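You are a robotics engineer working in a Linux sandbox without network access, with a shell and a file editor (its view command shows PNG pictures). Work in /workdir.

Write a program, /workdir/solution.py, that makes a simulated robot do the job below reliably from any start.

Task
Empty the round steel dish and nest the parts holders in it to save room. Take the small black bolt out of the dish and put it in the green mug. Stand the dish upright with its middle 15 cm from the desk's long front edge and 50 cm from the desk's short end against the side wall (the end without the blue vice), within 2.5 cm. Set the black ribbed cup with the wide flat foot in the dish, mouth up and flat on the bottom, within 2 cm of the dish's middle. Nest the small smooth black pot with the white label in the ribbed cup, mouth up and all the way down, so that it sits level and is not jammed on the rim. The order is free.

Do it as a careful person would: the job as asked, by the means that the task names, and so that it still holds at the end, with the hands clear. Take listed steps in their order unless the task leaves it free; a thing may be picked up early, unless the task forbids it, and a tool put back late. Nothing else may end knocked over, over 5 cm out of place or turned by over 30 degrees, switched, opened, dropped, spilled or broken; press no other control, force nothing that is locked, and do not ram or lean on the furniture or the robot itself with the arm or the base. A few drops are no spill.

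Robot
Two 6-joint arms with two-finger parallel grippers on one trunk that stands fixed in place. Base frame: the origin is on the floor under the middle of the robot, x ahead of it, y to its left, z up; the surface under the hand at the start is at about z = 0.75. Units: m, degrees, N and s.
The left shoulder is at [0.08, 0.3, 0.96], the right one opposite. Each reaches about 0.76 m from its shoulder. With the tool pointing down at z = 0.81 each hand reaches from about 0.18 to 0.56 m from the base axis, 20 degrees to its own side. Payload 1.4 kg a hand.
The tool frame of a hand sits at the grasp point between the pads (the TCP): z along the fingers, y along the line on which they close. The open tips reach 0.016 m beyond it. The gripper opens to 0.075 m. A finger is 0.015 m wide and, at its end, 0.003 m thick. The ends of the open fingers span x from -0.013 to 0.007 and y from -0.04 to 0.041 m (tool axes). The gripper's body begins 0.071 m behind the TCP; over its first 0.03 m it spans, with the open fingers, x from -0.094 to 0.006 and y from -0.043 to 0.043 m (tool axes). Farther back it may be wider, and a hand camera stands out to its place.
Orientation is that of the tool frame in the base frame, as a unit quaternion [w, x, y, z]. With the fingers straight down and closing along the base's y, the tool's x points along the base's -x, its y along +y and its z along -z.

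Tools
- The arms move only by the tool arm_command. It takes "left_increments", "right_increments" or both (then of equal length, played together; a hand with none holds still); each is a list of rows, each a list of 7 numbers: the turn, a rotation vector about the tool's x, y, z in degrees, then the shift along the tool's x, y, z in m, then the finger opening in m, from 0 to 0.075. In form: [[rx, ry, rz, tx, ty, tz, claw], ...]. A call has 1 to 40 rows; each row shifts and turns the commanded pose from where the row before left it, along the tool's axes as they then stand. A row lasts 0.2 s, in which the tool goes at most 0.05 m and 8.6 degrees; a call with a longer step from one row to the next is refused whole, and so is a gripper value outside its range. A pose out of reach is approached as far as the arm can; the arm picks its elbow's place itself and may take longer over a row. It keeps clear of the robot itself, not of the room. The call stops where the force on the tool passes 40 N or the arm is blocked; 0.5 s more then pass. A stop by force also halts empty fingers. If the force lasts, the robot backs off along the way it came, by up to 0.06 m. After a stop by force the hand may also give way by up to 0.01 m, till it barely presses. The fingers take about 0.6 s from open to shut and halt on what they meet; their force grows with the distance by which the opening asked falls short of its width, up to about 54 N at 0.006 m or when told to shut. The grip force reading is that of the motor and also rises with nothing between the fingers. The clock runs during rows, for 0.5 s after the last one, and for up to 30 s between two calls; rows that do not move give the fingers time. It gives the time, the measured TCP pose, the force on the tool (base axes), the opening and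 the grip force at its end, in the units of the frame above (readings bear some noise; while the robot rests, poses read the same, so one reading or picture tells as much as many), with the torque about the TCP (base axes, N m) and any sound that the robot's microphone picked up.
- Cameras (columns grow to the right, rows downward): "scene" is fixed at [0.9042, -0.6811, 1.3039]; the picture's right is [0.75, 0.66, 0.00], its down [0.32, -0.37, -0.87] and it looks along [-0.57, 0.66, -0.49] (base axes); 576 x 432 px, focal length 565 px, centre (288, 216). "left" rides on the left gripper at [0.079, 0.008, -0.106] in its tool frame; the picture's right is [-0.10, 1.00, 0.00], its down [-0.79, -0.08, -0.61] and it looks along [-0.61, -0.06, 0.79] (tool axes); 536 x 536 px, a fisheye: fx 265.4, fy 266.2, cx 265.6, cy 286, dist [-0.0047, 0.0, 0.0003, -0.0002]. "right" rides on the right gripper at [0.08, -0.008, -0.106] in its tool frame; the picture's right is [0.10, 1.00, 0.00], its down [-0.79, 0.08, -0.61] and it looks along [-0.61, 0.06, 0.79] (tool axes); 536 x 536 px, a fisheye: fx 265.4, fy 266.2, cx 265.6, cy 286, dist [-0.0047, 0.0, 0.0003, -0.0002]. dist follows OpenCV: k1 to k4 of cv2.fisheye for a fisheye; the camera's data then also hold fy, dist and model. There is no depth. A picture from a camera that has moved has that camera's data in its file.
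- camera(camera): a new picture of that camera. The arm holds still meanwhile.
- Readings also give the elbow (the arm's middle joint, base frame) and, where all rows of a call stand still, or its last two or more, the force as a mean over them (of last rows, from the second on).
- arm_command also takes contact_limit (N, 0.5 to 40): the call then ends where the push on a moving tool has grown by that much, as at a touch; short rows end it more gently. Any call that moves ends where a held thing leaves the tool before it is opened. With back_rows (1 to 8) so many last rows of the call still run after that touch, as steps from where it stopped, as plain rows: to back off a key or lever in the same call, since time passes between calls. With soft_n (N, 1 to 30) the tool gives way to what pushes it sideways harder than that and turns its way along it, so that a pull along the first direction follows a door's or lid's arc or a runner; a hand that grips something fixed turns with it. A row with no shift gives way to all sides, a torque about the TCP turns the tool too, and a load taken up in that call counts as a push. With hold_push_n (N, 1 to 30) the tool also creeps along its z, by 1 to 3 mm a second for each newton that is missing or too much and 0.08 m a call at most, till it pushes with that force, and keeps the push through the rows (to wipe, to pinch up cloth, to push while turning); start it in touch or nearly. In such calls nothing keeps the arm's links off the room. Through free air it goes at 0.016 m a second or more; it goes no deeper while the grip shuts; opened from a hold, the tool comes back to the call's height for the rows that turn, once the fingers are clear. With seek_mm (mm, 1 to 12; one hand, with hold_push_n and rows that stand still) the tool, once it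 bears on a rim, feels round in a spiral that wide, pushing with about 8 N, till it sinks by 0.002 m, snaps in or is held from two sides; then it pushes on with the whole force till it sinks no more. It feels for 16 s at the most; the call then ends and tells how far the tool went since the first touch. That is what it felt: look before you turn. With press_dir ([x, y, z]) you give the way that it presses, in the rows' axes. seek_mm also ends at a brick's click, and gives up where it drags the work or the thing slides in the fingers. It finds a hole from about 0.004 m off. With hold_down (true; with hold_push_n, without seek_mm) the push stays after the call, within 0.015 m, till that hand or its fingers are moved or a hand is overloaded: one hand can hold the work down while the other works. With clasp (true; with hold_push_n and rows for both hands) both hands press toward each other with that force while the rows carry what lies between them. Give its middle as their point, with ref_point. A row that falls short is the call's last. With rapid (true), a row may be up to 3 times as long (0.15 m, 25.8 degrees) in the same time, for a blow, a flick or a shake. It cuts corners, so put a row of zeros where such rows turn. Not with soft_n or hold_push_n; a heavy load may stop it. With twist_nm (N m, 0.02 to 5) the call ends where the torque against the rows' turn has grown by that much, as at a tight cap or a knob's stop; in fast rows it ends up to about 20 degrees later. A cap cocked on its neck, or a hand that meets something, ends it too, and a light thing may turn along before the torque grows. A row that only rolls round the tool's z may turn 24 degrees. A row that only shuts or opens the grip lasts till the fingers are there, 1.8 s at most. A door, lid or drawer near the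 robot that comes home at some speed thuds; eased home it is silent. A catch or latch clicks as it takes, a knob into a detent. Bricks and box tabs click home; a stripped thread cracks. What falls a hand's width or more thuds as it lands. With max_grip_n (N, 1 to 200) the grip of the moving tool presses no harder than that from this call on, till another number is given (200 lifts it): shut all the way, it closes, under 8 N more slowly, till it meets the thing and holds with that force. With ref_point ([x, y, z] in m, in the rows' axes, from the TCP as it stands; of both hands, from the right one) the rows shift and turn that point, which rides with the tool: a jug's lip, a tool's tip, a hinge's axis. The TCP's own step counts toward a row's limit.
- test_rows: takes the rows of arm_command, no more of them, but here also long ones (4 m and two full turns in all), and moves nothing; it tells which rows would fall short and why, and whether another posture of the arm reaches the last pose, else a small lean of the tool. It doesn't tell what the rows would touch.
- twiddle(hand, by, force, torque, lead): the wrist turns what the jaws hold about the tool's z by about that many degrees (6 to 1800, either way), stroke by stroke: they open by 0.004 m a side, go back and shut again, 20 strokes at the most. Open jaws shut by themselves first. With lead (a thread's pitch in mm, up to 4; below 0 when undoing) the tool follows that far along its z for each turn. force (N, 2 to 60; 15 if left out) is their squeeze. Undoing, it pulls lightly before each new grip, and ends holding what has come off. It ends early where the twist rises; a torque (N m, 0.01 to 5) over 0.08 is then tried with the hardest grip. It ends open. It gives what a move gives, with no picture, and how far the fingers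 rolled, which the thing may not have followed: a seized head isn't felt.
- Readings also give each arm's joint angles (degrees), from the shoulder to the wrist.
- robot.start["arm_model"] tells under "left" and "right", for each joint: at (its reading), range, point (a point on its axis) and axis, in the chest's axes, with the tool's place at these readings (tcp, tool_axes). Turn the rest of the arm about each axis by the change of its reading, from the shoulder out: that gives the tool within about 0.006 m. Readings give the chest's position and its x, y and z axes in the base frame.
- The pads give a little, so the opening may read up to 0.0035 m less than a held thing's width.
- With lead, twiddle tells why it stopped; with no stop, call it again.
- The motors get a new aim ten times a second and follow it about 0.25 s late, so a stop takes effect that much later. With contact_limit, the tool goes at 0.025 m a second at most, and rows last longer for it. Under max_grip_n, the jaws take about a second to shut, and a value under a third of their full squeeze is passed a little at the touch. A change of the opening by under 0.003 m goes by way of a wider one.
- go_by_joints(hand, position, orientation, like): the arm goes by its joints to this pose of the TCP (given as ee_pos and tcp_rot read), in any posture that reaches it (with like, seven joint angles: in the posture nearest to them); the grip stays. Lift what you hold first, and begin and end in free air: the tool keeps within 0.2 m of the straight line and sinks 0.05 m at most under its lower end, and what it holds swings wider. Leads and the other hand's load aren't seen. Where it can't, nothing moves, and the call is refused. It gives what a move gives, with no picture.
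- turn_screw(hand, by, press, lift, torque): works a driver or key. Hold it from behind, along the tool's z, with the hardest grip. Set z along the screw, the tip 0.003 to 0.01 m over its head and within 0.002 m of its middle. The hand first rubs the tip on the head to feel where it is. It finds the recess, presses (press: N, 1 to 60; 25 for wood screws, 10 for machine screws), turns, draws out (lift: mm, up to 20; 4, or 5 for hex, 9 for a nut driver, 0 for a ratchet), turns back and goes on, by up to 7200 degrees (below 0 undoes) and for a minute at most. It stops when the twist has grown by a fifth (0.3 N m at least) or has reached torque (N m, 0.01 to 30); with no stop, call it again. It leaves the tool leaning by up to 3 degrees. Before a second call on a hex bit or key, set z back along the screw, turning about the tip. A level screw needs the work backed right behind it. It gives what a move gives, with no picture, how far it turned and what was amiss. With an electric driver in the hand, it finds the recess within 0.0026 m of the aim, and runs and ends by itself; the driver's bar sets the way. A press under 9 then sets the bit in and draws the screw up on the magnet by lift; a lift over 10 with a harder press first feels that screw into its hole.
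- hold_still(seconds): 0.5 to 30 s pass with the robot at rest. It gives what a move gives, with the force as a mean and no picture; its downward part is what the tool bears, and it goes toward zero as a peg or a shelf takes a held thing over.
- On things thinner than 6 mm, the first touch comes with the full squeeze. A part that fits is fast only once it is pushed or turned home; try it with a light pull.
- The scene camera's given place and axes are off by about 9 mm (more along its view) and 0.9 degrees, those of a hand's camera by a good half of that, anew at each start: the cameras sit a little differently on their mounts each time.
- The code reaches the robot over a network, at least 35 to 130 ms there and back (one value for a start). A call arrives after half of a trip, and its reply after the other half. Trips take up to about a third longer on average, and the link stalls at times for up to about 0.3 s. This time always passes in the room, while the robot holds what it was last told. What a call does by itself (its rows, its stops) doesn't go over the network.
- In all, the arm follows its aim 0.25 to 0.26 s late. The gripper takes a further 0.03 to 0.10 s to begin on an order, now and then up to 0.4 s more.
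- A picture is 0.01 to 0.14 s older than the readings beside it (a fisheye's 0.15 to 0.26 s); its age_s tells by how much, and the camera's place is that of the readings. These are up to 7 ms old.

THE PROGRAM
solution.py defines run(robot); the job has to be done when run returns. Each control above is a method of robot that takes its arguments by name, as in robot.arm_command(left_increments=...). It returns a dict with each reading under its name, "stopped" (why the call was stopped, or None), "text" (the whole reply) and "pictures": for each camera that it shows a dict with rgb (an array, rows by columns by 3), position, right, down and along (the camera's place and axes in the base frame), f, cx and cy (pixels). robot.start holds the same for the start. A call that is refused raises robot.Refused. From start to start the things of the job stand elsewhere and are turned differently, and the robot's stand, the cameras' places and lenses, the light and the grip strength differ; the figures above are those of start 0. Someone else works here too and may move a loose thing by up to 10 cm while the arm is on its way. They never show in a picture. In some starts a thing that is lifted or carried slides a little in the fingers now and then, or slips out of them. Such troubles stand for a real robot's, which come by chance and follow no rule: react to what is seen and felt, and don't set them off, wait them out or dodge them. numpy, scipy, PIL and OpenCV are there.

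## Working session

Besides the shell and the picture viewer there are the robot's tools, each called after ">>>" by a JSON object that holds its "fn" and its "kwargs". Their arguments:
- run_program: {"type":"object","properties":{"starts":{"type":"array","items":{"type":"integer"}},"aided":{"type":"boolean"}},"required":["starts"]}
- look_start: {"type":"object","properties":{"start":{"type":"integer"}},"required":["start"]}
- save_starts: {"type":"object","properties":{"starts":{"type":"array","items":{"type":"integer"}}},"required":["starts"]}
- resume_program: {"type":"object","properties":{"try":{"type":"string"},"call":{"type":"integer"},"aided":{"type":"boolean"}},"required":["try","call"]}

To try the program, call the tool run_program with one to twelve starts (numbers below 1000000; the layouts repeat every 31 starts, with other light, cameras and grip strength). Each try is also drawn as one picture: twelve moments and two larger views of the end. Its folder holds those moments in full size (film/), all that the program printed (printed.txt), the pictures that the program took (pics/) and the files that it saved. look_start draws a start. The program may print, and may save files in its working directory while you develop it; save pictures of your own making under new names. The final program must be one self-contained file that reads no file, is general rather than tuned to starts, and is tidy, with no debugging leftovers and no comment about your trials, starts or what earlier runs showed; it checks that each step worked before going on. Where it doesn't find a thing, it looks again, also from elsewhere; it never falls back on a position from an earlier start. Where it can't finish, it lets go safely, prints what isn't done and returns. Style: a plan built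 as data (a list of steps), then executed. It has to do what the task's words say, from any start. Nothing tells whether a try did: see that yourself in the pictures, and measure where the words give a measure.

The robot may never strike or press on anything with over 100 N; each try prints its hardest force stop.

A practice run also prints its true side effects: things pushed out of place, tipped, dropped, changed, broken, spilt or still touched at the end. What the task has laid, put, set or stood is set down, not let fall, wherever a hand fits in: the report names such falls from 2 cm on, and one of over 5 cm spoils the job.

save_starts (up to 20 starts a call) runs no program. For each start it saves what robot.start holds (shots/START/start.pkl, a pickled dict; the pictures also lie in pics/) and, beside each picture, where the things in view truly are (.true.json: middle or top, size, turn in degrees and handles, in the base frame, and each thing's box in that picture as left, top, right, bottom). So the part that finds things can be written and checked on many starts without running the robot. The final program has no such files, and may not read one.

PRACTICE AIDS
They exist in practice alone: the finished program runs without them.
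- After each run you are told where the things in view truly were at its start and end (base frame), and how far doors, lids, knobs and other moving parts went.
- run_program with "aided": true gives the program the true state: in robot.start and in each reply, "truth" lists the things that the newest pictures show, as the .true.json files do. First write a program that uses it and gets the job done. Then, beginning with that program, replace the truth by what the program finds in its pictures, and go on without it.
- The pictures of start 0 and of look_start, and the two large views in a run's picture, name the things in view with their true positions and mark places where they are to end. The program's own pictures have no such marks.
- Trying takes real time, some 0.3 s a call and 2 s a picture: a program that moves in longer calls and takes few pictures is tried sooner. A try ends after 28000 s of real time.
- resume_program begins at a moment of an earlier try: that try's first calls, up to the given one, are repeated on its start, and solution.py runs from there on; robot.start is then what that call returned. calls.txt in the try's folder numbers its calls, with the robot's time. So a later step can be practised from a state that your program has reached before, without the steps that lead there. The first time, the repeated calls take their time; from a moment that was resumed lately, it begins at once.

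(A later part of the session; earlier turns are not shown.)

```bash
cd /workdir; cat dev/p1_head.py dev/p2_arm.py
```

```text
"""Put the bolt in the mug, stand the dish on its spot, and nest the ribbed cup and the pot in it.

The hands first survey the desk and calibrate themselves on their own fingertips and on the room's
straight lines. Every grasp and every set-down is then aimed from close by with the hand's camera.

Lengths are in m. A "stance" is a tool orientation (yaw, lean, cant) in degrees: the tool points down,
its camera looks along the yaw, the fingers lean outward by lean, and their closing line tilts by cant.
"""
from collections import Counter, namedtuple
from copy import copy
from itertools import product

import cv2
import numpy as np
from scipy.ndimage import gaussian_filter1d, maximum_filter1d
from scipy.optimize import least_squares
from scipy.signal import fftconvolve, find_peaks
from scipy.spatial.transform import Rotation

DESK = 0.75
FROM_FRONT, FROM_END = 0.15, 0.50
FLOORS = {"mug": 0.007, "dish": 0.013, "cup": 0.003}  # how high a thing's inner floor lies above its foot
DISH_SLANT = 22
UP = np.array([0.0, 0.0, 1.0])

OPEN = 0.075
# The fingers' opening before they take a thing, and its range once they have a good hold of it.
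SPREAD = {"bolt": 0.026, "dish": 0.034, "cup": OPEN, "pot": OPEN}
WIDTHS = {"bolt": (0.001, 0.012), "dish": (0.001, 0.012), "cup": (0.050, 0.062), "pot": (0.044, 0.062)}
BACKLASH = 0.016  # how far the command runs ahead before a hand turns back
SPRING = 540  # the push of a hand, in N for each m that its command runs ahead
TIP = np.array([0.006, 0.0, 0.016])  # the fingers' leading corner, in tool axes
# A finger's cross-sections: tool z, tool x of its far edge, thickness at the near and at the far edge.
FINGER = [(0.016, -0.007, 0.003, 0.003), (-0.012, -0.031, 0.012, 0.006), (-0.040, -0.060, 0.028, 0.012),
          (-0.055, -0.094, 0.036, 0.02), (-0.070, -0.094, 0.036, 0.036)]
SHELF = np.array([[-0.09, -0.425, 0.80], [0.155, 0.425, 0.86]])  # the part of the trunk that bears the arms


class Setback(Exception):
    """A step did not work out this time."""


class Moved(Setback):
    """A thing is not as the hand expected, but has been seen as it is now."""


def turn(vector):
    return Rotation.from_rotvec(vector).as_matrix()


def unit(v):
    return v / np.linalg.norm(v, axis=-1, keepdims=True)


def heading(degrees):
    a = np.radians(degrees)
    return np.stack([np.cos(a), np.sin(a), 0 * a], -1)


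def bearing(v):
    return np.degrees(np.arctan2(v[..., 1], v[..., 0]))


def wrap(degrees):
    return (degrees + 180) % 360 - 180


def apart(a, b):
    return np.linalg.norm((a - b)[..., :2], axis=-1)


def axes_of(stance):
    yaw, lean, cant = np.reshape(stance, (-1, 3)).T
    return Rotation.from_euler("ZXY", np.c_[yaw, cant, 180 - lean], degrees=True).as_matrix().reshape(*np.shape(stance), 3)


def stance_of(axes):
    yaw, cant, pitch = Rotation.from_matrix(axes).as_euler("ZXY", degrees=True)
    return np.array([yaw, wrap(180 - pitch), cant])


def picture_axes(picture):
    return Rotation.from_matrix(np.stack([picture["right"], picture["down"], picture["along"]], 1)).as_matrix()


def box_corners(xs, ys, zs):
    return np.array([[x, y, z] for x in xs for y in ys for z in zs], float)


def finger_sections(opening, side):
    return [np.array([[x, side * (opening / 2 + t), z] for x, t in ((0.007, 0), (0.007, near), (far, thin), (far, 0))])
            for z, far, near, thin in FINGER]


def hand_points(opening):
    """Points all over the hand, its camera and its wrist, from the fingertips' leading corner, in tool axes."""
    parts = [box_corners(np.linspace(-0.094, 0.007, 5), np.linspace(-0.07, 0.07, 6), (-0.06, -0.1)),
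             box_corners((-0.12, -0.06, 0.0), (-0.04, 0, 0.04), (-0.13, -0.2)),
             box_corners((0.03, 0.06, 0.085, 0.102), (-0.027, 0, 0.027), (-0.088, -0.125))]
    for side in (-1, 1):
        sections = finger_sections(opening, side)
        parts += [np.linspace(a, b, 3, endpoint=False).reshape(-1, 3) for a, b in zip(sections, sections[1:])]
    return np.vstack(parts) - TIP


class Arm:
    """One arm. Its poses are those of the fingertips' leading corner, with the wrist's errors taken out."""

    def __init__(self, robot, side):
        self.robot, self.side, self.reading = robot, side, robot.start
        self.opening = OPEN
        self.load = None
        self.sense = 0  # whether it last crept up (1) or down (-1)
        self.wrist_error = np.zeros(3)
        tcp, axes = self.read_pose()
        picture = robot.start["pictures"][side]
        self.camera_place = (picture["position"] - tcp) @ axes
        self.camera_axes = axes.T @ picture_axes(picture)

        model = robot.start["arm_model"][side]
        point, roll_axis = np.array(model["point"]), np.array(model["axis"][6])
        wrist = point[6] + roll_axis * ((point[5] - point[6]) @ roll_axis)
        self.wrist = np.array(model["tool_axes"]) @ (wrist - model["tcp"])
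        self.base = np.array([*point[0, :2], point[1, 2]]) + robot.start["chest position"]
        limbs = np.diff([point[1], point[3], point[4], wrist], axis=0)
        self.links = [apart(point[1], point[0]), *np.linalg.norm(limbs, axis=1)]

    def read_pose(self):
        w, x, y, z = self.reading[self.side + "_tcp_rot"]
        return np.array(self.reading[self.side + "_ee_pos"]), Rotation.from_quat([x, y, z, w]).as_matrix()

    def wrist_axes(self, tcp, axes):
        """The three wrist joints' axes, as rows."""
        pitch = heading(bearing(tcp + axes @ self.wrist - self.base) + 90)
        return np.array([pitch, unit(np.cross(pitch, axes[:, 2])), axes[:, 2]])

    def true_axes(self, tcp, axes, direction=1):
        return turn(direction * self.wrist_error @ self.wrist_axes(tcp, axes)) @ axes

    def pose(self):
        tcp, axes = self.read_pose()
        axes = self.true_axes(tcp, axes)
        return tcp + axes @ TIP, axes

    @property
    def tip(self):
        return self.pose()[0]

    @property
    def stance(self):
        return stance_of(self.pose()[1])

    @property
    def width(self):
        return self.reading[self.side + "_width"]

    @property
    def holds(self):
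        """Whether the fingers are still shut on what they took."""
        return self.load is not None and self.width > WIDTHS[self.load.name][0]

    def load_foot(self):
        tip, axes = self.pose()
        return tip + axes @ self.load.foot

    def load_points(self):
        """Points all over the load, as hand_points gives them."""
        return self.load.foot + self.load.body

    def strain(self, tips, axes):
        """How near these poses take the joints to their ends: 0 is easy, 1 is the most that will do."""
        offset, upper, fore, hand = self.links
        wrist = tips + axes @ (self.wrist - TIP) - self.base
        ahead = heading(bearing(wrist))
        across = np.cross(UP, ahead)
        x, z = axes[..., 0], axes[..., 2]
        down = unit(z - across * (z * across).sum(-1, keepdims=True))
        joint = wrist - hand * down - offset * ahead
        span = np.linalg.norm(joint, axis=-1)
        bend = np.arccos(np.clip((span ** 2 - upper ** 2 - fore ** 2) / (2 * upper * fore), -1, 1))
        shoulder = np.arctan2((joint * ahead).sum(-1), joint[..., 2]) - np.arcsin(fore * np.sin(bend) / span)
        pitch = wrap(np.degrees(np.arctan2((down * ahead).sum(-1), down[..., 2]) - shoulder - bend)) - 14
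        level = np.cross(across, down)
        roll = np.degrees(np.arctan2((np.cross(level, x) * z).sum(-1), (level * x).sum(-1)))
        terms = [(span - (upper + fore - 0.045)) / 0.04, (np.degrees(bend) - 135) / 20, (abs(pitch) - 76) / 10,
                 (abs(roll) - 90) / 22, (abs(bearing(wrist)) - 110) / 25]
        return np.maximum(np.max(terms, 0), 0)

    def command(self, rows, **options):
        """Plays rows of a turn and a shift, till they end or the robot stops."""
        rows = [[float(value) for value in (*row, self.opening)] for row in rows]
        for i in range(0, len(rows), 40):
            self.reading = self.robot.arm_command(**{self.side + "_increments": rows[i:i + 40]}, **options)
            if self.reading["stopped"]:
                break

    def check(self):
        if self.reading["stopped"]:
            raise Setback(f"the {self.side} arm was stopped: {self.reading['stopped']}")
        if self.load and not self.holds:
            raise Setback(f"the {self.load.name} has slipped out of the fingers")

    def go(self, path, step=0.04, sense=0):
        """Goes through (tip, stance) waypoints."""
        tcp, axes = self.read_pose()
        rows = []
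        for tip, stance in path:
            goal_axes = axes_of(stance)
            goal = tip - goal_axes @ TIP
            spin = Rotation.from_matrix(axes.T @ self.true_axes(goal, goal_axes, -1)).as_rotvec()
            count = int(max(np.linalg.norm(goal - tcp) / step, np.degrees(np.linalg.norm(spin)) / 8)) + 1
            for _ in range(count):
                rows.append([*np.degrees(spin) / count, *(goal - tcp) @ axes / count])
                axes = axes @ turn(spin / count)
            tcp = goal
        self.sense = sense
        self.command(rows)
        self.check()

    def rock(self, degrees, times):
        """Rocks the load on its foot, toward each finger in turn."""
        swing = heading(self.stance[0]) @ self.pose()[1] * degrees / 2
        rows = [[*sign * swing, 0, 0, 0] for sign in (1, 1, -1, -1, -1, -1, 1, 1) * times]
        self.command(rows, ref_point=(self.load.foot + TIP).tolist())
        self.check()

    def wait(self, seconds):
        self.reading = self.robot.hold_still(seconds=seconds)

    def settle(self, tip, stance, within=0.005):
        """Goes straight to a pose and takes up what the soft joints leave short."""
        for _ in range(3):
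            if np.linalg.norm(self.tip - tip) > within:
                self.go([(tip, stance)], 0.02)

    def creep(self, tip, stance, step=0.01, way=UP, press=0.016, ease=1.0):
        """Goes up or down a line to a pose in short steps, each of which steers back onto the line.

        False if the hand comes to bear on something first. That shows in its command running ahead of it
        by more than `press`, or in the force that goes with that; the hand then takes back the share `ease` of its push.
        """
        sign = np.sign(tip[2] - self.tip[2])
        lag, slack = np.zeros(6), 0 if sign == self.sense else BACKLASH
        while (left := sign * (tip[2] - self.tip[2])) > 0.001:
            asked = min(step, left + 0.001)
            goal = tip - sign * (left - asked) * way
            self.go([(goal, stance)], sense=sign)
            lag += np.r_[goal - self.tip, wrap(stance - self.stance)]
            if sign * (goal[2] - self.tip[2]) < 0.3 * asked:
                lag, slack = np.zeros(6), 0
            lead, push = sign * lag[2] - slack, -sign * self.reading[self.side + "_wrist_force"][2] / SPRING
            if max(lead, push) > press:
                if "out of reach" not in self.reading["text"]:
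                    back = [*0.6 * lag[:2], sign * ease * max(lead - 0.003, push - 0.005)]
                    self.go([(self.tip - back, self.stance - lag[3:])], sense=sign)
                return False
        return True

    def touch_down(self, tip, stance, ease=1.0):
        """Goes down until it bears on something, which is expected at this pose; False if it has met nothing."""
        near = tip + UP * min(0.014, self.tip[2] - tip[2])
        return not (self.creep(near, stance) and self.creep(tip - UP * 0.015, stance, 0.005, press=0.011, ease=ease))

    def grip(self, opening, rows=2):
        self.opening = opening
        self.command(np.zeros((rows, 6)))

    def snap(self):
        """A picture with the readings that belong to it, once the arm has stopped swinging."""
        self.wait(0.7)
        picture = self.robot.camera(camera=self.side)["pictures"][self.side]
        return Shot(self, picture, *self.read_pose(), self.width)


Shot = namedtuple("Shot", "arm picture tcp axes opening")
# A held thing: its foot from the fingertips and points on it from its foot (both in tool axes), and what lies in it.
Load = namedtuple("Load", "name foot body contents stance")
```

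```bash
cd /workdir; cat dev/p3_vision.py dev/p4_survey.py
```

```text
GREY, SHADE, GREEN, WARMTH = range(4)
# A circular edge of a round thing: which part of it shows, in which layer of the picture,
# and whether that layer rises outward (1), falls (-1) or may do either (0).
Ring = namedtuple("Ring", "radius z shows layer sign")
# A round thing: the least slope that counts as one of its edges, and the least quality of a true fit.
Shape = namedtuple("Shape", "radius height contrast quality rings")
CUP_OUTLINE = [Ring(0.0291, 0.024, "outline", SHADE, 1), Ring(0.0353, 0.0037, "outline", SHADE, 1)]
SHAPES = {
    "mug": Shape(0.040, 0.095, 3, 0.45, [Ring(0.0375, 0.095, "whole", GREY, 0), Ring(0.0378, 0.094, "near", GREEN, 1),
                                         Ring(0.0375, 0.0076, "near", GREEN, -1)]),
    "dish": Shape(0.075, 0.042, 3, 0.5, [Ring(0.074, 0.042, "whole", GREY, 0), Ring(0.062, 0.014, "inside", GREY, 0)]),
    "cup": Shape(0.036, 0.024, 5, 0.55, [*CUP_OUTLINE, Ring(0.0274, 0.024, "lip", SHADE, 1)]),
    "pot": Shape(0.028, 0.035, 5, 0.55, [Ring(0.0279, 0.035, "outline", SHADE, 1), Ring(0.0272, 0.035, "lip", SHADE, 1),
                                         Ring(0.0247, 0.0055, "near", SHADE, 1)]),
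}
# The pot standing level in the cup, with its foot at each of these heights above the cup's.
SEATS = {f"nest {mm}": mm / 1000 for mm in range(1, 13)}
NESTS = ("nest 4", "nest 9")  # on the cup's floor, and bound just above it
for key, seat in SEATS.items():
    mouth = [ring._replace(z=ring.z + seat) for ring in SHAPES["pot"].rings[:2]]
    SHAPES[key] = Shape(0.036, mouth[0].z, 5, 0.5, mouth + CUP_OUTLINE)
BLEED = 0.9  # by how many pixels a black thing's edges seem drawn in, in the SHADE layer
ROUND = ("mug", "dish", "cup", "pot")
# A thing drawn onto a picture: how well its edges show, how well those of its weakest circle do,
# and what share and what length of them is in view.
Fit = namedtuple("Fit", "name foot quality weakest seen length")


def merit(fit):
    return (fit.quality + fit.weakest / 2 - 0.4) * fit.length * (fit.seen > 0.4)


def sample(image, uv):
    flat = uv.astype(np.float32).reshape(uv.shape[0], -1, 2)
    out = cv2.remap(image, flat[..., 0], flat[..., 1], cv2.INTER_LINEAR)
    return out.reshape(uv.shape[:-1] + image.shape[2:])


def fisheye(picture, rays):
    """The pixels of rays that are given in the camera's axes."""
    r = np.hypot(rays[..., 0], rays[..., 1]) + 1e-12
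    angle = np.arctan2(r, rays[..., 2])
    scale = angle * np.polyval([*picture["dist"][::-1], 1], angle * angle) / r
    return np.stack([picture["cx"] + picture["f"] * scale * rays[..., 0],
                     picture["cy"] + picture["fy"] * scale * rays[..., 1]], -1)


def circle(radius, z=0.0, count=24):
    return radius * heading(np.arange(count) * 360 / count) + UP * z


def hull_of(name):
    """Points all round a thing, from its foot."""
    if name not in SHAPES:
        return circle(radius_of(name))
    shape = SHAPES[name]
    return np.vstack([circle(0.8 * shape.radius), *(circle(ring.radius + 0.001, ring.z) for ring in shape.rings)])


def radius_of(name):
    return SHAPES[name].radius if name in SHAPES else 0.014


def square(reach, cell):
    line = np.arange(-round(reach / cell), round(reach / cell) + 1) * cell
    x, y = np.meshgrid(line, line)
    return np.stack([x, y, 0 * x], -1)


class View:
    """A hand camera's picture, placed in the room, with the hand itself masked."""

    def __init__(self, shot):
        self.shot, arm = shot, shot.arm
        self.tool = arm.true_axes(shot.tcp, shot.axes)
        self.place, self.axes = shot.tcp + self.tool @ arm.camera_place, self.tool @ arm.camera_axes
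        self.rgb = shot.picture["rgb"].astype(np.float32)
        self.grey = cv2.GaussianBlur(self.rgb.mean(2), (0, 0), 0.6)
        red, green, blue = np.moveaxis(cv2.GaussianBlur(self.rgb, (0, 0), 0.8), 2, 0)
        greenness = np.clip(150 * (green - np.maximum(red, blue)) / (green + 15), 0, 40)
        self.layers = np.dstack([self.grey, 40 * np.log(self.grey + 10), greenness, 100 * (red - blue) / (red + blue + 15)])
        v, u = np.indices(self.grey.shape)
        lit = np.hypot(u - shot.picture["cx"], v - shot.picture["cy"]) < 1.06 * shot.picture["f"]
        self.mask = np.pad(lit[5:-5, 5:-5], 5).astype(np.float32)
        parts = [box_corners((0.007, -0.094), (-0.05, 0.05), (-0.056, -0.095)),
                 box_corners((-0.012, -0.075), (-0.033, 0.033), (-0.09, -0.2))]
        for side in (-1, 1):
            sections = finger_sections(shot.opening, side)
            parts += [np.vstack(pair) for pair in zip(sections, sections[1:])]
        for part in parts:
            self.hide(shot.tcp + ((part[:, None] + part) / 2).reshape(-1, 3) @ self.tool.T)

    def project(self, points):
        return fisheye(self.shot.picture, (points - self.place) @ self.axes)

    def hide(self, points):
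        outline = cv2.convexHull(self.project(points).round().astype(np.int32))
        cv2.fillConvexPoly(self.mask, outline, 0)
        cv2.polylines(self.mask, [outline], True, 0, 5)

    def hide_round(self, name, foot):
        shape = SHAPES[name]
        self.hide(foot + np.vstack([circle(shape.radius + 0.002, z) for z in (0, shape.height)]))

    def ring_peaks(self, name, around, reach, count=6):
        """The places near a point where the picture best shows a thing's circles."""
        shape, cell = SHAPES[name], 0.002
        grid = around + square(reach + shape.radius, cell)
        votes = 0
        for ring in shape.rings:
            uv = self.project(grid + UP * ring.z)
            dy, dx = np.gradient(cv2.GaussianBlur(sample(self.layers, uv)[..., ring.layer], (0, 0), 1.0))
            slope = (dx + 1j * dy) / np.sqrt(dx ** 2 + dy ** 2 + shape.contrast ** 2 / 4) * (sample(self.mask, uv) > 0.99)
            offset = square(ring.radius + 0.005, cell) @ [-1, -1j, 0]
            band = np.exp(-0.5 * ((abs(offset) - ring.radius) / 0.002) ** 2)
            power = 1 if ring.sign else 2
            kernel = (ring.sign or 1) * band / band.sum() * np.exp(-1j * power * np.angle(offset))
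            votes = votes + fftconvolve(slope ** power, kernel, "same").real
        votes[apart(grid, around) > reach] = 0
        peaks = (votes == cv2.dilate(votes, np.ones((5, 5) if self.close_to(name) else (15, 15)))) & (votes > 0.2)
        return grid[peaks][np.argsort(-votes[peaks])[:count]]

    def ring_points(self, rings, foot, axes):
        """The points of a thing's circles that should show.

        Returns their offsets, pixels, outward normals and kinds (circle, layer, sign), and the share that is not masked.
        """
        eye = (self.place - foot) @ axes

        def radius_at(points, z):
            return apart(eye + (points - eye) * (z - eye[2]) / (points[:, 2:] - eye[2]), 0)

        rows, discs = [], [(ring.radius - 1e-4, ring.z) for ring in rings]
        discs += [(min(discs)[0], z) for z in np.linspace(0.004, rings[0].z, 6)]
        for number, ring in enumerate(rings):
            p = circle(ring.radius, ring.z, 72)
            if ring.shows == "outline":
                p = p[np.all([radius_at(p, z) > radius for radius, z in discs], 0)]
            elif ring.shows == "inside":
                p = p[radius_at(p, rings[0].z) < rings[0].radius - 0.003]
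            elif ring.shows in ("near", "lip"):
                p = p[(p[:, :2] * unit((eye - p)[:, :2])).sum(1) > 0.2 * ring.radius]
            rows += [[*point, number, ring.layer, ring.sign] for point in p]
        points, kinds = np.hsplit(np.array(rows), [3])
        uv = self.project(foot + points @ axes.T)
        along = unit(self.project(foot + (points + 0.01 * np.cross(UP, points)) @ axes.T) - uv)
        free = sample(self.mask, uv) > 0.99
        return points[free] @ axes.T, uv[free], along[free, ::-1] * [-1, 1], kinds[free].astype(int), free.mean()

    def fit_round(self, name, foot, axes=np.eye(3), height_doubt=0.008):
        """Draws a thing's circles onto the picture's edges, starting from a guess of its foot."""
        shape, guess = SHAPES[name], foot
        for reach in (7, 5, 3, 2, 2):
            points, uv, normal, kinds, seen = self.ring_points(shape.rings, foot, axes)
            if len(points) < 12:
                return Fit(name, foot, 0.0, 0.0, 0.0, 0.0)
            expected = uv - normal * BLEED * (kinds[:, 1:2] == SHADE)
            shift, strength = edges_near(self.layers, expected, normal, *kinds.T[1:], reach)
            weight = strength ** 2 / (strength ** 2 + shape.contrast ** 2)
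            nudged = self.project(foot + points + 1e-4 * np.eye(3)[:, None])
            jacobian = ((nudged - uv) * normal).sum(2).T / 1e-4
            prior, step = np.diag([100, 100, height_doubt ** -2]), np.zeros(3)
            for scale in (reach, reach / 2, reach / 3, reach / 3):
                weighted = jacobian.T * weight / (1 + ((shift - jacobian @ step) / scale) ** 2) ** 2 / 8
                step = np.linalg.solve(weighted @ jacobian + prior, weighted @ shift + prior @ (guess - foot))
            foot = foot + step
        slack = 0.5 + 0.1 / np.linalg.norm(foot - self.place)
        backing = weight * np.exp(-0.5 * ((shift - jacobian @ step) / slack) ** 2)
        circles = [backing[kinds[:, 0] == number] for number, ring in enumerate(shape.rings) if ring.shows != "lip"]
        weakest = min((part.mean() for part in circles if len(part) > 15), default=0)
        return Fit(name, foot, backing.mean(), weakest, seen, apart(points, 0).sum() * 2 * np.pi / 72)

    def fit_askew(self, name, foot):
        """The foot under a thing's top if the picture shows the thing near this place and clearly tilted; or None."""
        rise, level, tilted = UP * SHAPES[name].height, [], []
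        for swing in square(20, 5).reshape(-1, 3):
            axes = turn(np.radians(swing))
            fit = self.fit_round(name, foot + rise - axes @ rise, axes)
            (level if np.linalg.norm(swing) < 6 else tilted).append(fit._replace(foot=fit.foot + axes @ rise - rise))
        level, tilted = (max(fits, key=lambda fit: fit.quality) for fits in (level, tilted))
        clear = tilted.seen > 0.6 and tilted.quality > max(level.quality + 0.09, SHAPES[name].quality)
        return tilted.foot if clear else None

    def shows_seated(self, foot):
        """Whether the pot, with its foot near this point, is right down on the cup's floor; None if that is not clear."""
        top = foot + UP * SHAPES["pot"].height
        fit = max((self.best_fit(name, top, foot[2] - SEATS[name]) for name in NESTS), key=lambda fit: fit.quality)
        top = fit.foot + UP * SHAPES[fit.name].height
        tops = [self.slide(top, top[2] + dz) for dz in (-0.003, 0, 0.003)]
        quality = [max(self.fit_round(name, top - UP * SHAPES[name].height).quality for top in tops) for name in SEATS]
        seat = list(SEATS.values())[gaussian_filter1d(quality, 1).argmax()]
        return None if max(quality) < 0.5 or 0.0055 < seat < 0.0075 else seat < 0.0055

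    def slide(self, point, z):
        """The point at another height that shows at the same pixel."""
        return self.place + (point - self.place) * (z - self.place[2]) / (point[2] - self.place[2])

    def best_fit(self, name, top, support):
        """The best fit of a thing whose top shows where this point does."""
        height = SHAPES[name].height
        errors = (-0.012, -0.006, 0, 0.006, 0.012) if self.close_to(name) else (-0.006, 0, 0.006)
        return max((self.fit_round(name, self.slide(top, support + height + dz) - UP * height) for dz in errors), key=merit)

    def close_to(self, name):
        """Whether the camera is so low over a thing that the arm's own error in height matters."""
        return self.place[2] < DESK + SHAPES[name].height + 0.22

    def find_round(self, name, around, reach, support, rivals=()):
        """The true fits near a point of a thing, and of its rivals in the same places.

        support gives the height that a thing would stand at.
        """
        shape, guesses, fits = SHAPES[name], [around], []
        for dz in (0, -0.01, 0.01) if self.close_to(name) else (0,):
            peaks = self.ring_peaks(name, around + UP * (support(name, around) + dz - around[2]), reach)
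            guesses += [self.slide(peak, support(name, peak) + dz) for peak in peaks]
        for fit in sorted((self.fit_round(name, guess) for guess in guesses), key=merit, reverse=True)[:8]:
            new = all(apart(fit.foot, other.foot) > 0.004 for other in fits)
            if new and fit.quality > 0.6 * shape.quality and fit.seen > 0.4:
                top = fit.foot + UP * shape.height
                fits += [fit, *(self.best_fit(other, top, support(other, fit.foot)) for other in {name, *rivals})]
        return [fit for fit in fits if self.is_true(fit)]

    def is_true(self, fit):
        if fit.quality < SHAPES[fit.name].quality or fit.seen < 0.45:
            return False
        return self.shows_green(fit.foot) if fit.name == "mug" else fit.name in ("dish", "pot") or fit.weakest > 0.28

    def overlap(self, one, other):
        """Whether two fits are drawn onto the same part of the picture."""
        a, b = (fit.foot + UP * SHAPES[fit.name].height for fit in (one, other))
        return apart(self.slide(a, b[2]), b) < 0.035

    def shows_green(self, foot):
        """Whether the wall that a mug at this place turns to the camera is green."""
        side = bearing(self.place - foot) + np.arange(-40, 41, 10)
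        uv = self.project(foot + 0.039 * heading(side) + np.array([0.03, 0.05, 0.07])[:, None, None] * UP)
        return np.mean((sample(self.layers[..., GREEN], uv) > 5) & (sample(self.mask, uv) > 0.99)) > 0.3

    def handle_votes(self, foot):
        """For every 10 degrees round the mug: how much speaks for its handle being there."""
        body = np.zeros_like(self.mask)
        hull = self.project(foot + np.vstack([circle(0.042), circle(0.042, SHAPES["mug"].height)]))
        cv2.fillConvexPoly(body, cv2.convexHull(hull.astype(np.int32)), 1)
        uv = self.project(foot + np.array([circle(r, z, 36) for r, z in ((0.06, 0.077), (0.071, 0.058), (0.062, 0.035))]))
        green = sample(cv2.dilate(self.layers[..., GREEN], np.ones((3, 3))), uv) > 8
        return (np.where(green, 1, -1) * sample(self.mask * (1 - body), uv)).sum(0)

    def find_bolt(self, around, reach, last_seen=None):
        """The darkest bolt-sized bar near a point, at that point's height: how much darker it is, its middle and its yaw.

        It is sought in the red, where its bluish sheen shows least, and counts for more near where it was last seen.
        """
        cell = 0.0008
        grid, patch = around + square(reach + 0.02, cell), square(0.02, cell)
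        uv = self.project(grid)
        shade = 40 * np.log(sample(cv2.GaussianBlur(self.rgb[..., 0], (0, 0), 0.6), uv) + 10)
        hidden = cv2.dilate((sample(self.mask, uv) < 0.99).astype(np.uint8), np.ones((15, 15))) > 0
        weight, bars = ~hidden * (apart(grid, around) <= reach), []
        if last_seen is not None:
            weight = weight * (1 + 0.7 * np.exp(-(apart(grid, last_seen) / 0.015) ** 2))
        for yaw in range(0, 180, 6):
            along, across = patch @ heading(yaw), patch @ heading(yaw + 90)

            def mean(x, y, half_length, half_width):
                box = (abs(along - x) < half_length) & (abs(across - y) < half_width)
                return cv2.filter2D(shade, -1, box / box.sum())

            bar = mean(0, 0, 0.012, 0.0012)
            sides = [mean(0, y, 0.009, 0.0012) for y in (-0.0062, 0.0062)]
            ends = [mean(x, 0, 0.0015, 0.002) for x in (-0.0175, 0.0175)]
            contrast = weight * (np.min(sides + ends, 0) - bar)
            best = np.unravel_index(contrast.argmax(), contrast.shape)
            bars.append((contrast[best], grid[best], yaw))
        return max(bars, key=lambda bar: bar[0])


def edges_near(layers, uv, normal, layer, signs, reach):
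    """How far along each normal the strongest near edge lies, in pixels, and how strong it is."""
    steps = np.arange(-reach - 1, reach + 1.01, 0.5)
    line = sample(layers, uv[:, None] + steps[:, None] * normal[:, None])[np.arange(len(uv)), :, layer]
    slope, steps = line[:, 2:] - line[:, :-2], steps[1:-1]
    slope = np.where(signs[:, None] == 0, abs(slope), signs[:, None] * slope)
    best = (slope * np.exp(-0.5 * (steps / reach) ** 2))[:, 1:-1].argmax(1) + 1
    before, peak, after = (slope[np.arange(len(best)), best + d] for d in (-1, 0, 1))
    fraction = np.clip((before - after) / np.minimum(before - 2 * peak + after, -1e-6), -2, 2) / 4
    return steps[best] + fraction, np.maximum(peak, 0)


def calibrate_mount(arm, shots):
    """Puts the hand's camera where it must sit for the open fingertips to show as they do."""
    picture = shots[0].picture
    brightest = np.max([shot.picture["rgb"].mean(2) for shot in shots], 0).astype(np.float32)
    corners = TIP + np.array([[0, -0.0385, 0], [0, 0.0385, 0]])

    def pixels(place):
        return fisheye(picture, (corners - place) @ arm.camera_axes)

    found = []
    for (u, v), inward in zip(pixels(arm.camera_place).astype(int), (0.25, -0.25)):
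        patch = cv2.resize(brightest[v - 45:v + 50, u - 45:u + 45], None, fx=4, fy=4, interpolation=cv2.INTER_CUBIC)
        dark = patch < np.sqrt(np.prod(np.percentile(patch, [5, 55]) + 10)) - 10
        _, labels = cv2.connectedComponents(dark.astype(np.uint8))
        y, x = np.nonzero(labels == np.bincount(labels[-1], labels[-1] > 0).argmax())
        point = inward * x - y > np.max(inward * x - y) - 2
        found.append(np.array([x[point].mean(), y[point].mean()]) / 4 + [u - 45.375, v - 45.375])
    fit = least_squares(lambda place: (pixels(place) - found).ravel(), arm.camera_place)
    if abs(fit.fun).max() < 3 and np.linalg.norm(fit.x - arm.camera_place) < 0.025:
        arm.camera_place = fit.x


def straight_lines(view):
    """For each straight edge in a picture: the normal of its plane of sight (camera axes), and its doubt."""
    half, focal = 550, 280
    rays = square(half, 1) + UP * focal
    flat = sample(255 * (view.rgb.mean(2) / 255) ** 0.7, fisheye(view.shot.picture, rays)).astype(np.uint8)
    ends = cv2.createLineSegmentDetector(cv2.LSD_REFINE_STD, 0.7, 0.6, 1.0).detect(flat)[0].reshape(-1, 2, 2)
    ends = unit(np.dstack([ends - half, np.full(ends.shape[:2], focal)]))
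    normals = np.cross(ends[:, 0], ends[:, 1])
    lengths = np.linalg.norm(normals, axis=1)
    free = sample(cv2.erode(view.mask, np.ones((11, 11))), fisheye(view.shot.picture, ends.sum(1))) > 0.99
    keep = free & (lengths > 0.05)
    return unit(normals[keep]), 0.0012 / lengths[keep] + 0.006


def calibrate_wrist(arm, shots):
    """Sets the wrist's tilt errors so that the room's edges run level or upright.

    Returns the room's turn as this hand sees it, in degrees mod 90.
    """
    lines = [straight_lines(View(shot)) for shot in shots]
    doubt = np.concatenate([d for _, d in lines])

    def misses(x):
        arm.wrist_error = np.array([x[0], x[1], 0])
        normals = np.vstack([n @ (arm.true_axes(s.tcp, s.axes) @ arm.camera_axes).T for s, (n, _) in zip(shots, lines)])
        return abs(normals @ turn(UP * x[2])).min(1) / doubt

    guesses = box_corners((-0.04, 0, 0.04), (-0.04, 0, 0.04), np.radians(np.arange(0, 90, 2)))
    x = min(guesses, key=lambda x: np.log1p(misses(x) ** 2 / 4).sum())
    for scale in (2, 1, 0.6):
        x = least_squares(misses, x, loss="cauchy", f_scale=scale).x
    arm.wrist_error = np.array([x[0], x[1], 0])
    return np.degrees(x[2])


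def common_turn(sightings):
    """The turn of all cameras about the upright, in degrees, by which they best agree on where things are."""
    pull, hold = 0.0, 0.03 ** -2
    for pairs in sightings:
        eyes = np.array([view.place for view, _ in pairs])
        rays = np.array([foot for _, foot in pairs]) - eyes
        weights = 1 / (0.004 ** 2 + 0.02 ** 2 * apart(rays, 0) ** 2)
        feet, swing = eyes + rays, np.cross(UP, rays)
        feet, swing = (v - np.average(v, 0, weights) for v in (feet, swing))
        pull -= weights @ (feet * swing).sum(1)
        hold += weights @ (swing * swing).sum(1)
    return np.degrees(pull / hold)


def rise_across(view, layer, points):
    """The rise of a layer from row to row of these points, as a median over the columns in view."""
    uv = view.project(points)
    values = sample(np.log(view.grey + 5) if layer == GREY else view.layers[..., layer], uv)
    free = sample(view.mask, uv) > 0.99
    values = gaussian_filter1d(values, 1.5, axis=0)
    rise = np.ma.masked_array(np.roll(values, -5, 0) - np.roll(values, 5, 0), ~(np.roll(free, -9, 0) & np.roll(free, 9, 0)))
    rise[:9] = rise[-9:] = np.ma.masked
    return np.where(rise.count(1) > 0.3 * points.shape[1], np.ma.median(rise, 1).filled(0), 0)


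def trust(view, point):
    """How much a picture's word on a point counts."""
    return np.linalg.norm(point - view.place) ** -4


def consensus(estimates, what):
    """The weighted mean of those (value, weight) pairs that lie near the best-backed value."""
    if not estimates:
        raise Setback(f"{what} was not seen")
    values, weights = np.array([v for v, _ in estimates]), np.array([w for _, w in estimates])
    near = np.linalg.norm((values[:, None] - values).reshape(len(values), len(values), -1), axis=2) < 0.025
    backers = near[(near @ np.sqrt(weights)).argmax()]
    return np.average(values[backers], 0, weights[backers])


def front_edge(views, inward, along, feet):
    """How far inward the desk's front edge lies: the last brightening line before the things."""
    depths = (feet @ inward).min() + np.arange(-0.3, -0.01, 0.001)
    stretch = np.median(feet @ along) + np.arange(-0.15, 0.15, 0.003)
    points = depths[:, None, None] * inward + stretch[:, None] * along + UP * DESK
    estimates = []
    for view in views:
        rise = rise_across(view, GREY, points)
        peaks, _ = find_peaks(rise, height=max(0.1, 0.3 * rise.max()))
        if len(peaks):
            estimates.append((depths[peaks[-1]], trust(view, points[peaks[-1]].mean(0))))
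    return consensus(estimates, "the desk's front edge")


def wall_ends(views, inward, along, feet, front):
    """Each picture's word on how far along the desk ends: just before that, the wood gives way to the side wall's grey."""
    places = (feet @ along).max() + np.arange(0.01, 0.6, 0.001)
    points = places[:, None, None] * along + (front + np.arange(0.015, 0.25, 0.002))[:, None] * inward + UP * DESK
    estimates = []
    for view in views:
        fall = -rise_across(view, WARMTH, points)
        if fall.max() > 3:
            estimates.append((places[fall.argmax()] + 0.004, trust(view, points[fall.argmax()].mean(0))))
    return estimates
```

```bash
cd /workdir; cat dev/p5_bench.py
```

```text
# What each thing may lie in, the innermost first.
HOLDERS = {"mug": (), "dish": (), "cup": ("dish",), "pot": ("cup", "dish"), "bolt": ("mug", "dish"),
           **dict.fromkeys(NESTS, ("dish",))}
# In the mug, in the dish and on the desk: how far round the bolt is sought, and the least contrast that it has there.
BOLT_SEARCH = {"mug": (0.027, 27), "dish": (0.057, 16), None: (0.1, 36)}
# How far from the dish's middle the fingers, open for the bolt, stay well clear of its wall, and just bear on it.
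CLEAR_OF_WALL, ON_WALL = 0.0375, 0.049


class Bench:
    """What is known of the desk and of the things on it. A thing's place is the middle of its foot."""

    def __init__(self):
        self.things = {}
        self.handle_votes = np.zeros(36)
        self.bolt_yaw = 0.0
        self.mishaps = []  # the arms, fingertip places and stances with which something went wrong
        self.inward, self.along = np.eye(3)[:2]
        self.front = self.end = np.inf
        self.ends = []  # where the pictures show the desk's end, and how much each counts
        self.surveyed_dish = None

    @property
    def spot(self):
        """Where the dish is to stand."""
        return (self.front + FROM_FRONT) * self.inward + (self.end - FROM_END) * self.along + UP * DESK

    def read_survey(self, shots):
        """Calibrates the hands on these pictures, then finds the things and the desk's edges in them."""
        turns = {}
        for arm in dict.fromkeys(shot.arm for shot in shots):
            own = [shot for shot in shots if shot.arm is arm]
            calibrate_mount(arm, own)
            turns[arm] = calibrate_wrist(arm, own)

        def views_for(room_turn):
            for arm, seen in turns.items():
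                arm.wrist_error[2] = np.radians(wrap(4 * (seen - room_turn)) / 4)
            return [View(shot) for shot in shots]

        def place_of(name):
            return consensus([(foot, trust(views[i], foot)) for i, foot in sightings[name]], f"the {name}")

        self.things = {}
        room_turn = bearing(heading(4 * np.array(list(turns.values()))).sum(0)) / 4
        views = views_for(room_turn)
        sightings = {name: [] for name in ROUND}
        for i, view in enumerate(views):
            for name, foot in self.sightings(view, ROUND, anywhere=True).items():
                sightings[name].append((i, foot))
        sightings = {name: [(i, foot) for i, foot in found if apart(foot, place_of(name)) < 0.05] if found else []
                     for name, found in sightings.items()}
        room_turn += common_turn([[(views[i], foot) for i, foot in found] for found in sightings.values() if found])
        rough, views = views, views_for(room_turn)
        sightings = {name: [(i, views[i].place + views[i].axes @ rough[i].axes.T @ (foot - rough[i].place))
                            for i, foot in found] for name, found in sightings.items()}
        self.things = {name: place_of(name) for name in ROUND}
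        self.handle_votes = sum(views[i].handle_votes(foot) for i, foot in sightings["mug"])

        # All things lie ahead of the robot, and seen from the front the side wall is at the desk's left end.
        feet = np.array(list(self.things.values()))
        self.inward = max(heading(room_turn + 90 * np.arange(4)), key=lambda way: (feet @ way).min())
        self.along = np.cross(UP, self.inward)
        self.front = front_edge(views, self.inward, self.along, feet)
        self.surveyed_dish = self.things["dish"]
        self.read_end(views, 2)

    def read_end(self, views, backers):
        """Notes where the desk ends if, with these pictures, so many that are taken from near enough agree on it."""
        for view, name in product(views, ROUND):
            view.hide_round(name, self.things[name])
        self.ends += wall_ends(views, self.inward, self.along, np.array(list(self.things.values())), self.front)
        if self.ends:
            end = consensus(self.ends, "the desk's end")
            if sum(abs(place - end) < 0.012 and weight > 0.7 ** -4 for place, weight in self.ends) >= backers:
                self.end = end

    def likely_end(self):
        """A point on the desk's front strip, well past the last thing."""
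        last = max(foot @ self.along for foot in self.things.values())
        return (self.front + 0.13) * self.inward + (last + 0.25) * self.along

    def meet_halfway(self):
        """The hand that takes the dish finds it a little off from where the survey put it.

        About half of that is the arm's own error, so the desk's edges are shifted by as much. Returns the shift.
        """
        shift = np.zeros(3)
        if self.surveyed_dish is not None and self.within(self.surveyed_dish, "dish", 0.022):
            shift = (self.things["dish"] - self.surveyed_dish) * [0.5, 0.5, 0]
        self.front, self.end, self.surveyed_dish = self.front + shift @ self.inward, self.end + shift @ self.along, None
        return shift

    def sightings(self, view, names, anywhere=False):
        """The places of those of these things that a picture shows, as a rule near where they were."""
        black = [name for name in names if name in ("cup", "pot")]
        black += NESTS if len(black) == 2 else []
        fits, taken, feet = [], [], {}
        for name in names:
            around, reach = (view.place + UP * (DESK - view.place[2]), 0.48) if anywhere else (self.things[name], 0.13)
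            fits += view.find_round(name, around, reach, self.support, black if name in black else ())
        for fit in sorted(fits, key=merit, reverse=True):
            parts = {"cup": fit.foot, "pot": fit.foot + UP * SEATS[fit.name]} if fit.name in NESTS else {fit.name: fit.foot}
            # It takes a clearer sight to believe a thing in a new place.
            known = all(self.within(fit.foot, name, 0.03) for name in parts)
            slope, share = (0.35, 0.45) if known else (0.5, 0.65 if fit.name in black else 0.55)
            above = view.place[2] - fit.foot[2] - SHAPES[fit.name].height
            if above < slope * apart(view.place, fit.foot) or fit.seen < share:
                continue
            if not parts.keys() & feet and not (fit.name in black and any(view.overlap(fit, other) for other in taken)):
                feet.update(parts)
                taken += [fit] if fit.name in black else []
        return feet

    def find_bolt(self, view, near):
        """Notes where the bolt is if a picture shows it in what holds this point, or else on the desk round it."""
        holder = self.holder_at("bolt", near)
        for name in ROUND:
            if name != holder:
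                view.hide_round(name, self.things[name])
        around, (reach, least) = self.floor(holder) if holder else near, BOLT_SEARCH[holder]
        contrast, middle, yaw = view.find_bolt(around + UP * 0.0035, reach, self.things.get("bolt"))
        if contrast > least and middle @ self.inward > self.front:
            self.things["bolt"], self.bolt_yaw = middle - UP * 0.0035, yaw
            return True
        return False

    def locate(self, views):
        """Notes anew where the things are that these overviews show."""
        seen = [(view, self.sightings(view, ROUND, anywhere=True)) for view in views]
        for name in ROUND:
            found = [(feet[name], trust(view, feet[name])) for view, feet in seen if name in feet]
            if found:
                self.note(name, consensus(found, name), 0.025)

    def note(self, name, foot, beyond=0.0):
        """Takes a thing's new place if it is that far from the old one. What lay in the thing has gone with it."""
        shift = foot - self.things[name]
        if apart(shift, 0) >= beyond:
            if apart(shift, 0) > 0.02:
                for other in self.contents(name):
                    self.things[other] = self.things[other] + shift
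            self.things[name] = foot

    def within(self, point, name, radius):
        return name in self.things and apart(point, self.things[name]) < radius

    def holder_at(self, name, point):
        """The innermost thing that this one would lie in at that point, or None."""
        return next((other for other in HOLDERS[name] if self.within(point, other, SHAPES[other].radius - 0.008)), None)

    def holder_of(self, name):
        return self.holder_at(name, self.things[name]) if name in self.things else None

    def contents(self, name):
        return [other for other, foot in self.things.items()
                if name in HOLDERS[other] and self.within(foot, name, SHAPES[name].radius - 0.008)]

    def floor(self, name):
        return self.things[name] + UP * FLOORS[name]

    def support(self, name, point):
        """The height of what a thing would stand on at this point."""
        holder = self.holder_at(name, point)
        return self.floor(holder)[2] if holder else DESK

    def grip_place(self, name, room):
        """A thing's place; for the bolt in the dish, drawn in to at most this far from the dish's middle."""
        foot = self.things[name]
        if name != "bolt" or self.holder_of(name) != "dish":
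            return foot
        outward = (foot - self.things["dish"]) * [1, 1, 0]
        return foot - outward * (1 - room / max(apart(outward, 0), room))

    def gap(self, points, but=()):
        """How far points are from the robot's shelf and from the things on the desk."""
        gaps = [np.maximum(SHELF[0] - points, points - SHELF[1]).max(-1)]
        for name in set(self.things) & set(ROUND) - set(but):
            foot, shape = self.things[name], SHAPES[name]
            radius, height = apart(points, foot), points[..., 2] - foot[2]
            aside = radius - shape.radius
            if name == "dish":
                aside = np.maximum(aside, 0.052 + 0.45 * height - radius)
            gaps.append(np.maximum(aside, height - shape.height))
            if name == "mug":
                handle = foot + 0.058 * heading(10 * gaussian_filter1d(self.handle_votes, 0.8, mode="wrap").argmax())
                gaps.append(np.maximum(apart(points, handle) - 0.022, height - 0.087))
        return np.min(gaps, 0)

    def clutter_gap(self, points):
        """How far points are from the back of the desk, where other low things lie about."""
        return np.maximum(self.front + 0.27 - points @ self.inward, points[..., 2] - DESK - 0.04)

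    def free_places(self, name):
        """The places on the desk's front strip where a thing can stand well clear of the others and of the dish's spot."""
        radius = radius_of(name)
        depths, stretch = np.arange(radius + 0.02, 0.26 - radius, 0.03) - FROM_FRONT, np.arange(-0.45, 0.36, 0.03)
        places = (self.spot + depths[:, None, None] * self.inward + stretch[:, None] * self.along).reshape(-1, 3)
        free = self.gap(places + UP * 0.02, [name, *self.contents(name)]) > radius + 0.03
        if name != "dish":
            for dish in (self.spot, self.things["dish"]):
                free &= apart(places, dish) > radius + SHAPES["dish"].radius + 0.03
        return places[free]

    def in_the_way(self):
        """The things that stand where the dish is to go."""
        return [name for name in ("cup", "pot") if self.within(self.spot, name, 0.107) and not self.holder_of(name)]

    def pose_cost(self, arm, tips, stances, opening, but, rise):
        """How awkward these poses are, from which the hand must also rise; infinite where they will not do."""
        axes = axes_of(stances.reshape(-1, 3))
        tips = np.broadcast_to(tips, stances.shape).reshape(-1, 3)
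        strain = np.maximum(arm.strain(tips, axes), arm.strain(tips + UP * rise, axes))
        cost, easy = np.full(len(tips), np.inf), strain < 1
        points = tips[easy, None] + hand_points(opening) @ axes[easy].transpose(0, 2, 1)
        gap = np.minimum(self.gap(points, but), self.end - 0.015 - points @ self.along).min(1, initial=1)
        clutter = self.clutter_gap(points).min(1, initial=1)
        crowding = np.where(gap > 0.004, 4 * np.clip(1 - gap / 0.025, 0, 1) ** 2, np.inf)
        cost[easy] = 3 * strain[easy] ** 2 + crowding + (clutter < 0)
        for other, tip, stance in self.mishaps:
            likeness = np.exp(-((wrap(stances.reshape(-1, 3) - stance) / (25, 12, 25)) ** 2).sum(1))
            cost += (other.side == arm.side) * (apart(tips, tip) < 0.06) * likeness
        return cost.reshape(stances.shape[:-1])

    def route(self, arm, tip, stance):
        """Waypoints round the arm's base to a pose, as low as the things on the way allow."""
        ends = np.array([arm.tip, tip]) - arm.base
        stances = np.array([arm.stance, stance])
        stances[:, 0] = bearing(ends) + wrap(stances[:, 0] - bearing(ends))
        count = int(max(apart(*ends) / 0.02, np.ptp(stances, axis=0).max() / 7)) + 2
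        radii, angles, heights = np.linspace(*np.c_[apart(ends, 0), bearing(ends), ends[:, 2]], count).T
        tips = arm.base + radii[:, None] * heading(angles) + heights[:, None] * UP
        stances = np.linspace(*stances, count)
        body, but = hand_points(arm.opening), []
        if arm.load:
            body, but = np.vstack([body, arm.load_points()]), [arm.load.name, *arm.load.contents]
        body = body @ axes_of(stances).transpose(0, 2, 1)
        for _ in range(40):
            points = tips[:, None] + body
            gap = np.min([self.gap(points, but), self.clutter_gap(points) + 0.01, points[..., 2] - DESK], 0)
            tips[gap.min(1) < 0.016, 2] += 0.005
        z = maximum_filter1d(tips[:, 2], 3)
        tips[:, 2] = np.minimum(np.maximum.accumulate(z), np.maximum.accumulate(z[::-1])[::-1])
        return list(zip(tips, stances))


Move = namedtuple("Move", "cost arm pick place target")
YAWS = np.arange(-180, 180, 10)
TILTS = {"bolt": (np.arange(0, 40, 5), np.arange(-20, 21, 5)), "dish": (np.arange(0, 45, 5), (-DISH_SLANT, DISH_SLANT)),
         "cup": (np.arange(0, 55, 5), (0,)), "pot": (np.arange(0, 45, 5), (0,))}  # the leans and cants to take a thing with
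HOVER = 0.085


def stance_grid(yaws, leans, cants):
    """Stances as a table: a row for each yaw, a column for each tilt."""
    return box_corners(yaws, leans, cants).reshape(len(yaws), -1, 3)


def grip_offset(name, stance):
    """Where the fingertips hold a thing, from its foot."""
    yaw, lean, cant = np.moveaxis(np.asarray(stance), -1, 0)
    if name == "dish":
        return UP * 0.019 - 0.0635 * heading(yaw + 90 * np.sign(cant)) - 0.004 * heading(yaw)
    if name == "bolt":
        # Level pads are centred on the bolt, to miss its head; the higher of two canted ones would ride over its end.
        return -(0.0075 - 0.0003 * abs(cant)[..., None]) * heading(yaw)
    return UP * (0.012 if name == "cup" else 0.025) - (0.006 - 0.0001 * lean[..., None]) * heading(yaw)


def way_out(name, stance):
    """The way by which the open fingers leave a thing, for each unit of height: they follow the dish's slanting wall."""
    return UP - (name == "dish") * 0.25 * heading(stance[0] + 90 * np.sign(stance[2]))


def dip_offset(stance):
    """Where the fingertips are, from the mug's foot, when the shut fingers fill its mouth."""
    return UP * SHAPES["mug"].height - axes_of(stance) @ [-0.018, 0, -0.039] * [1, 1, 0] - UP * 0.052


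def grip_cost(bench, arm, name, foot, stances):
    but = [name, *bench.contents(name), *(other for other in ("cup", "pot") if bench.within(foot, other, 0.03))]
    return bench.pose_cost(arm, foot + grip_offset(name, stances), stances, SPREAD[name], but, HOVER)


def pick_cost(bench, arm, name, stances):
    yaw, lean, cant = np.moveaxis(stances, -1, 0)
    cost = grip_cost(bench, arm, name, bench.grip_place(name, CLEAR_OF_WALL), stances)
    if name != "bolt":
        return cost + ((lean - 15) / 25) ** 2
    askew = wrap(2 * (yaw - bench.bolt_yaw)) / 2
    return cost + np.where(abs(askew) < 35, (askew / 22) ** 2, np.inf) + (lean / 25) ** 2 + (cant / 14) ** 2


def best_dip(bench, arm):
    """The cost and the stance of a hand's easiest way into the mug."""
    mug, dips = bench.things["mug"], box_corners(YAWS, np.arange(10, 35, 5), np.arange(-10, 11, 5))
    cost = bench.pose_cost(arm, mug + dip_offset(dips), dips, 0.005, ["mug"], HOVER)
    cost += ((dips[:, 1] - 20) / 10) ** 2 + (dips[:, 2] / 5) ** 2 + abs(wrap(dips[:, 0] - bearing(mug - arm.base))) / 150
    return cost.min(), dips[cost.argmin()]


def direct_move(bench, arms, name, target):
    """The easiest way for one hand to take a thing, unless it holds it, and to bring it to a place; or None."""
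    moves = []
    for arm in [arm for arm in arms if arm.load] or arms:
        if arm.load:
            picks, pick = arm.load.stance[None, None], np.zeros((1, 1))
        else:
            picks = stance_grid(YAWS, *TILTS[name])
            pick = pick_cost(bench, arm, name, picks)
        if bench.holder_at(name, target) == "mug":
            cost, dip = best_dip(bench, arm)
            moves.append(Move(pick.min() + cost, arm, picks.reshape(-1, 3)[pick.argmin()], dip, target))
            continue
        places = picks[0] * [0, 1, 1] + YAWS[:, None, None] * [1, 0, 0]
        before = wrap(picks[:, :1, 0] - bearing(bench.things[name] - arm.base))
        after = wrap(YAWS - bearing(target - arm.base))
        rolling = abs(before - after) / 120 + (abs(before) + abs(after)) / 300
        total = pick[:, None] + grip_cost(bench, arm, name, target, places) + rolling[..., None]
        i, j, tilt = np.unravel_index(total.argmin(), total.shape)
        moves.append(Move(total[i, j, tilt], arm, picks[i, tilt], places[j, tilt], target))
    move = min(moves, key=lambda move: move.cost)
    return move if np.isfinite(move.cost) else None


def move_aside(bench, arms, name, onward=None):
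    """A short and easy move of a thing to a free place; if asked, to one from which an empty hand can take it onward."""
    empty = [copy(arm) for arm in arms]
    for arm in empty:
        arm.load = None
    later, moves = copy(bench), []
    ends = [bench.things[name]] + ([] if onward is None else [onward])
    for place in sorted(bench.free_places(name), key=lambda place: sum(apart(place, end) ** 2 for end in ends)):
        later.things = {**bench.things, name: place}
        if (first := direct_move(bench, arms, name, place)) and (onward is None or direct_move(later, empty, name, onward)):
            moves.append(first)
        if len(moves) == 4:
            break
    if not moves:
        raise Setback(f"no hand can move the {name} from where it is")
    return min(moves, key=lambda move: move.cost)


def best_view(bench, arms, point, heights, slants):
    """An arm, a fingertip place and a stance from which the camera sees a point; the first height and slant are best."""
    stances, views = box_corners(YAWS, np.arange(-10, 31, 10), (0,)), []
    for arm, (i, height), (j, slant) in product(arms, enumerate(heights), enumerate(slants)):
        eyes = point + height * (UP - np.tan(np.radians(slant)) * heading(stances[:, 0]))
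        tips = eyes - axes_of(stances) @ (arm.camera_place - TIP)
        cost = bench.pose_cost(arm, tips, stances, arm.opening, [], 0) + ((stances[:, 1] + 25 - slant) / 30) ** 2 + i / 2 + j
        cost += abs(wrap(stances[:, 0] - bearing(point - arm.base))) / 80 + 0.7 * (apart(arm.tip, point) > 0.15)
        views.append((cost.min(), arm, tips[cost.argmin()], stances[cost.argmin()]))
    cost, *view = min(views, key=lambda view: view[0])
    return view if np.isfinite(cost) else None
```

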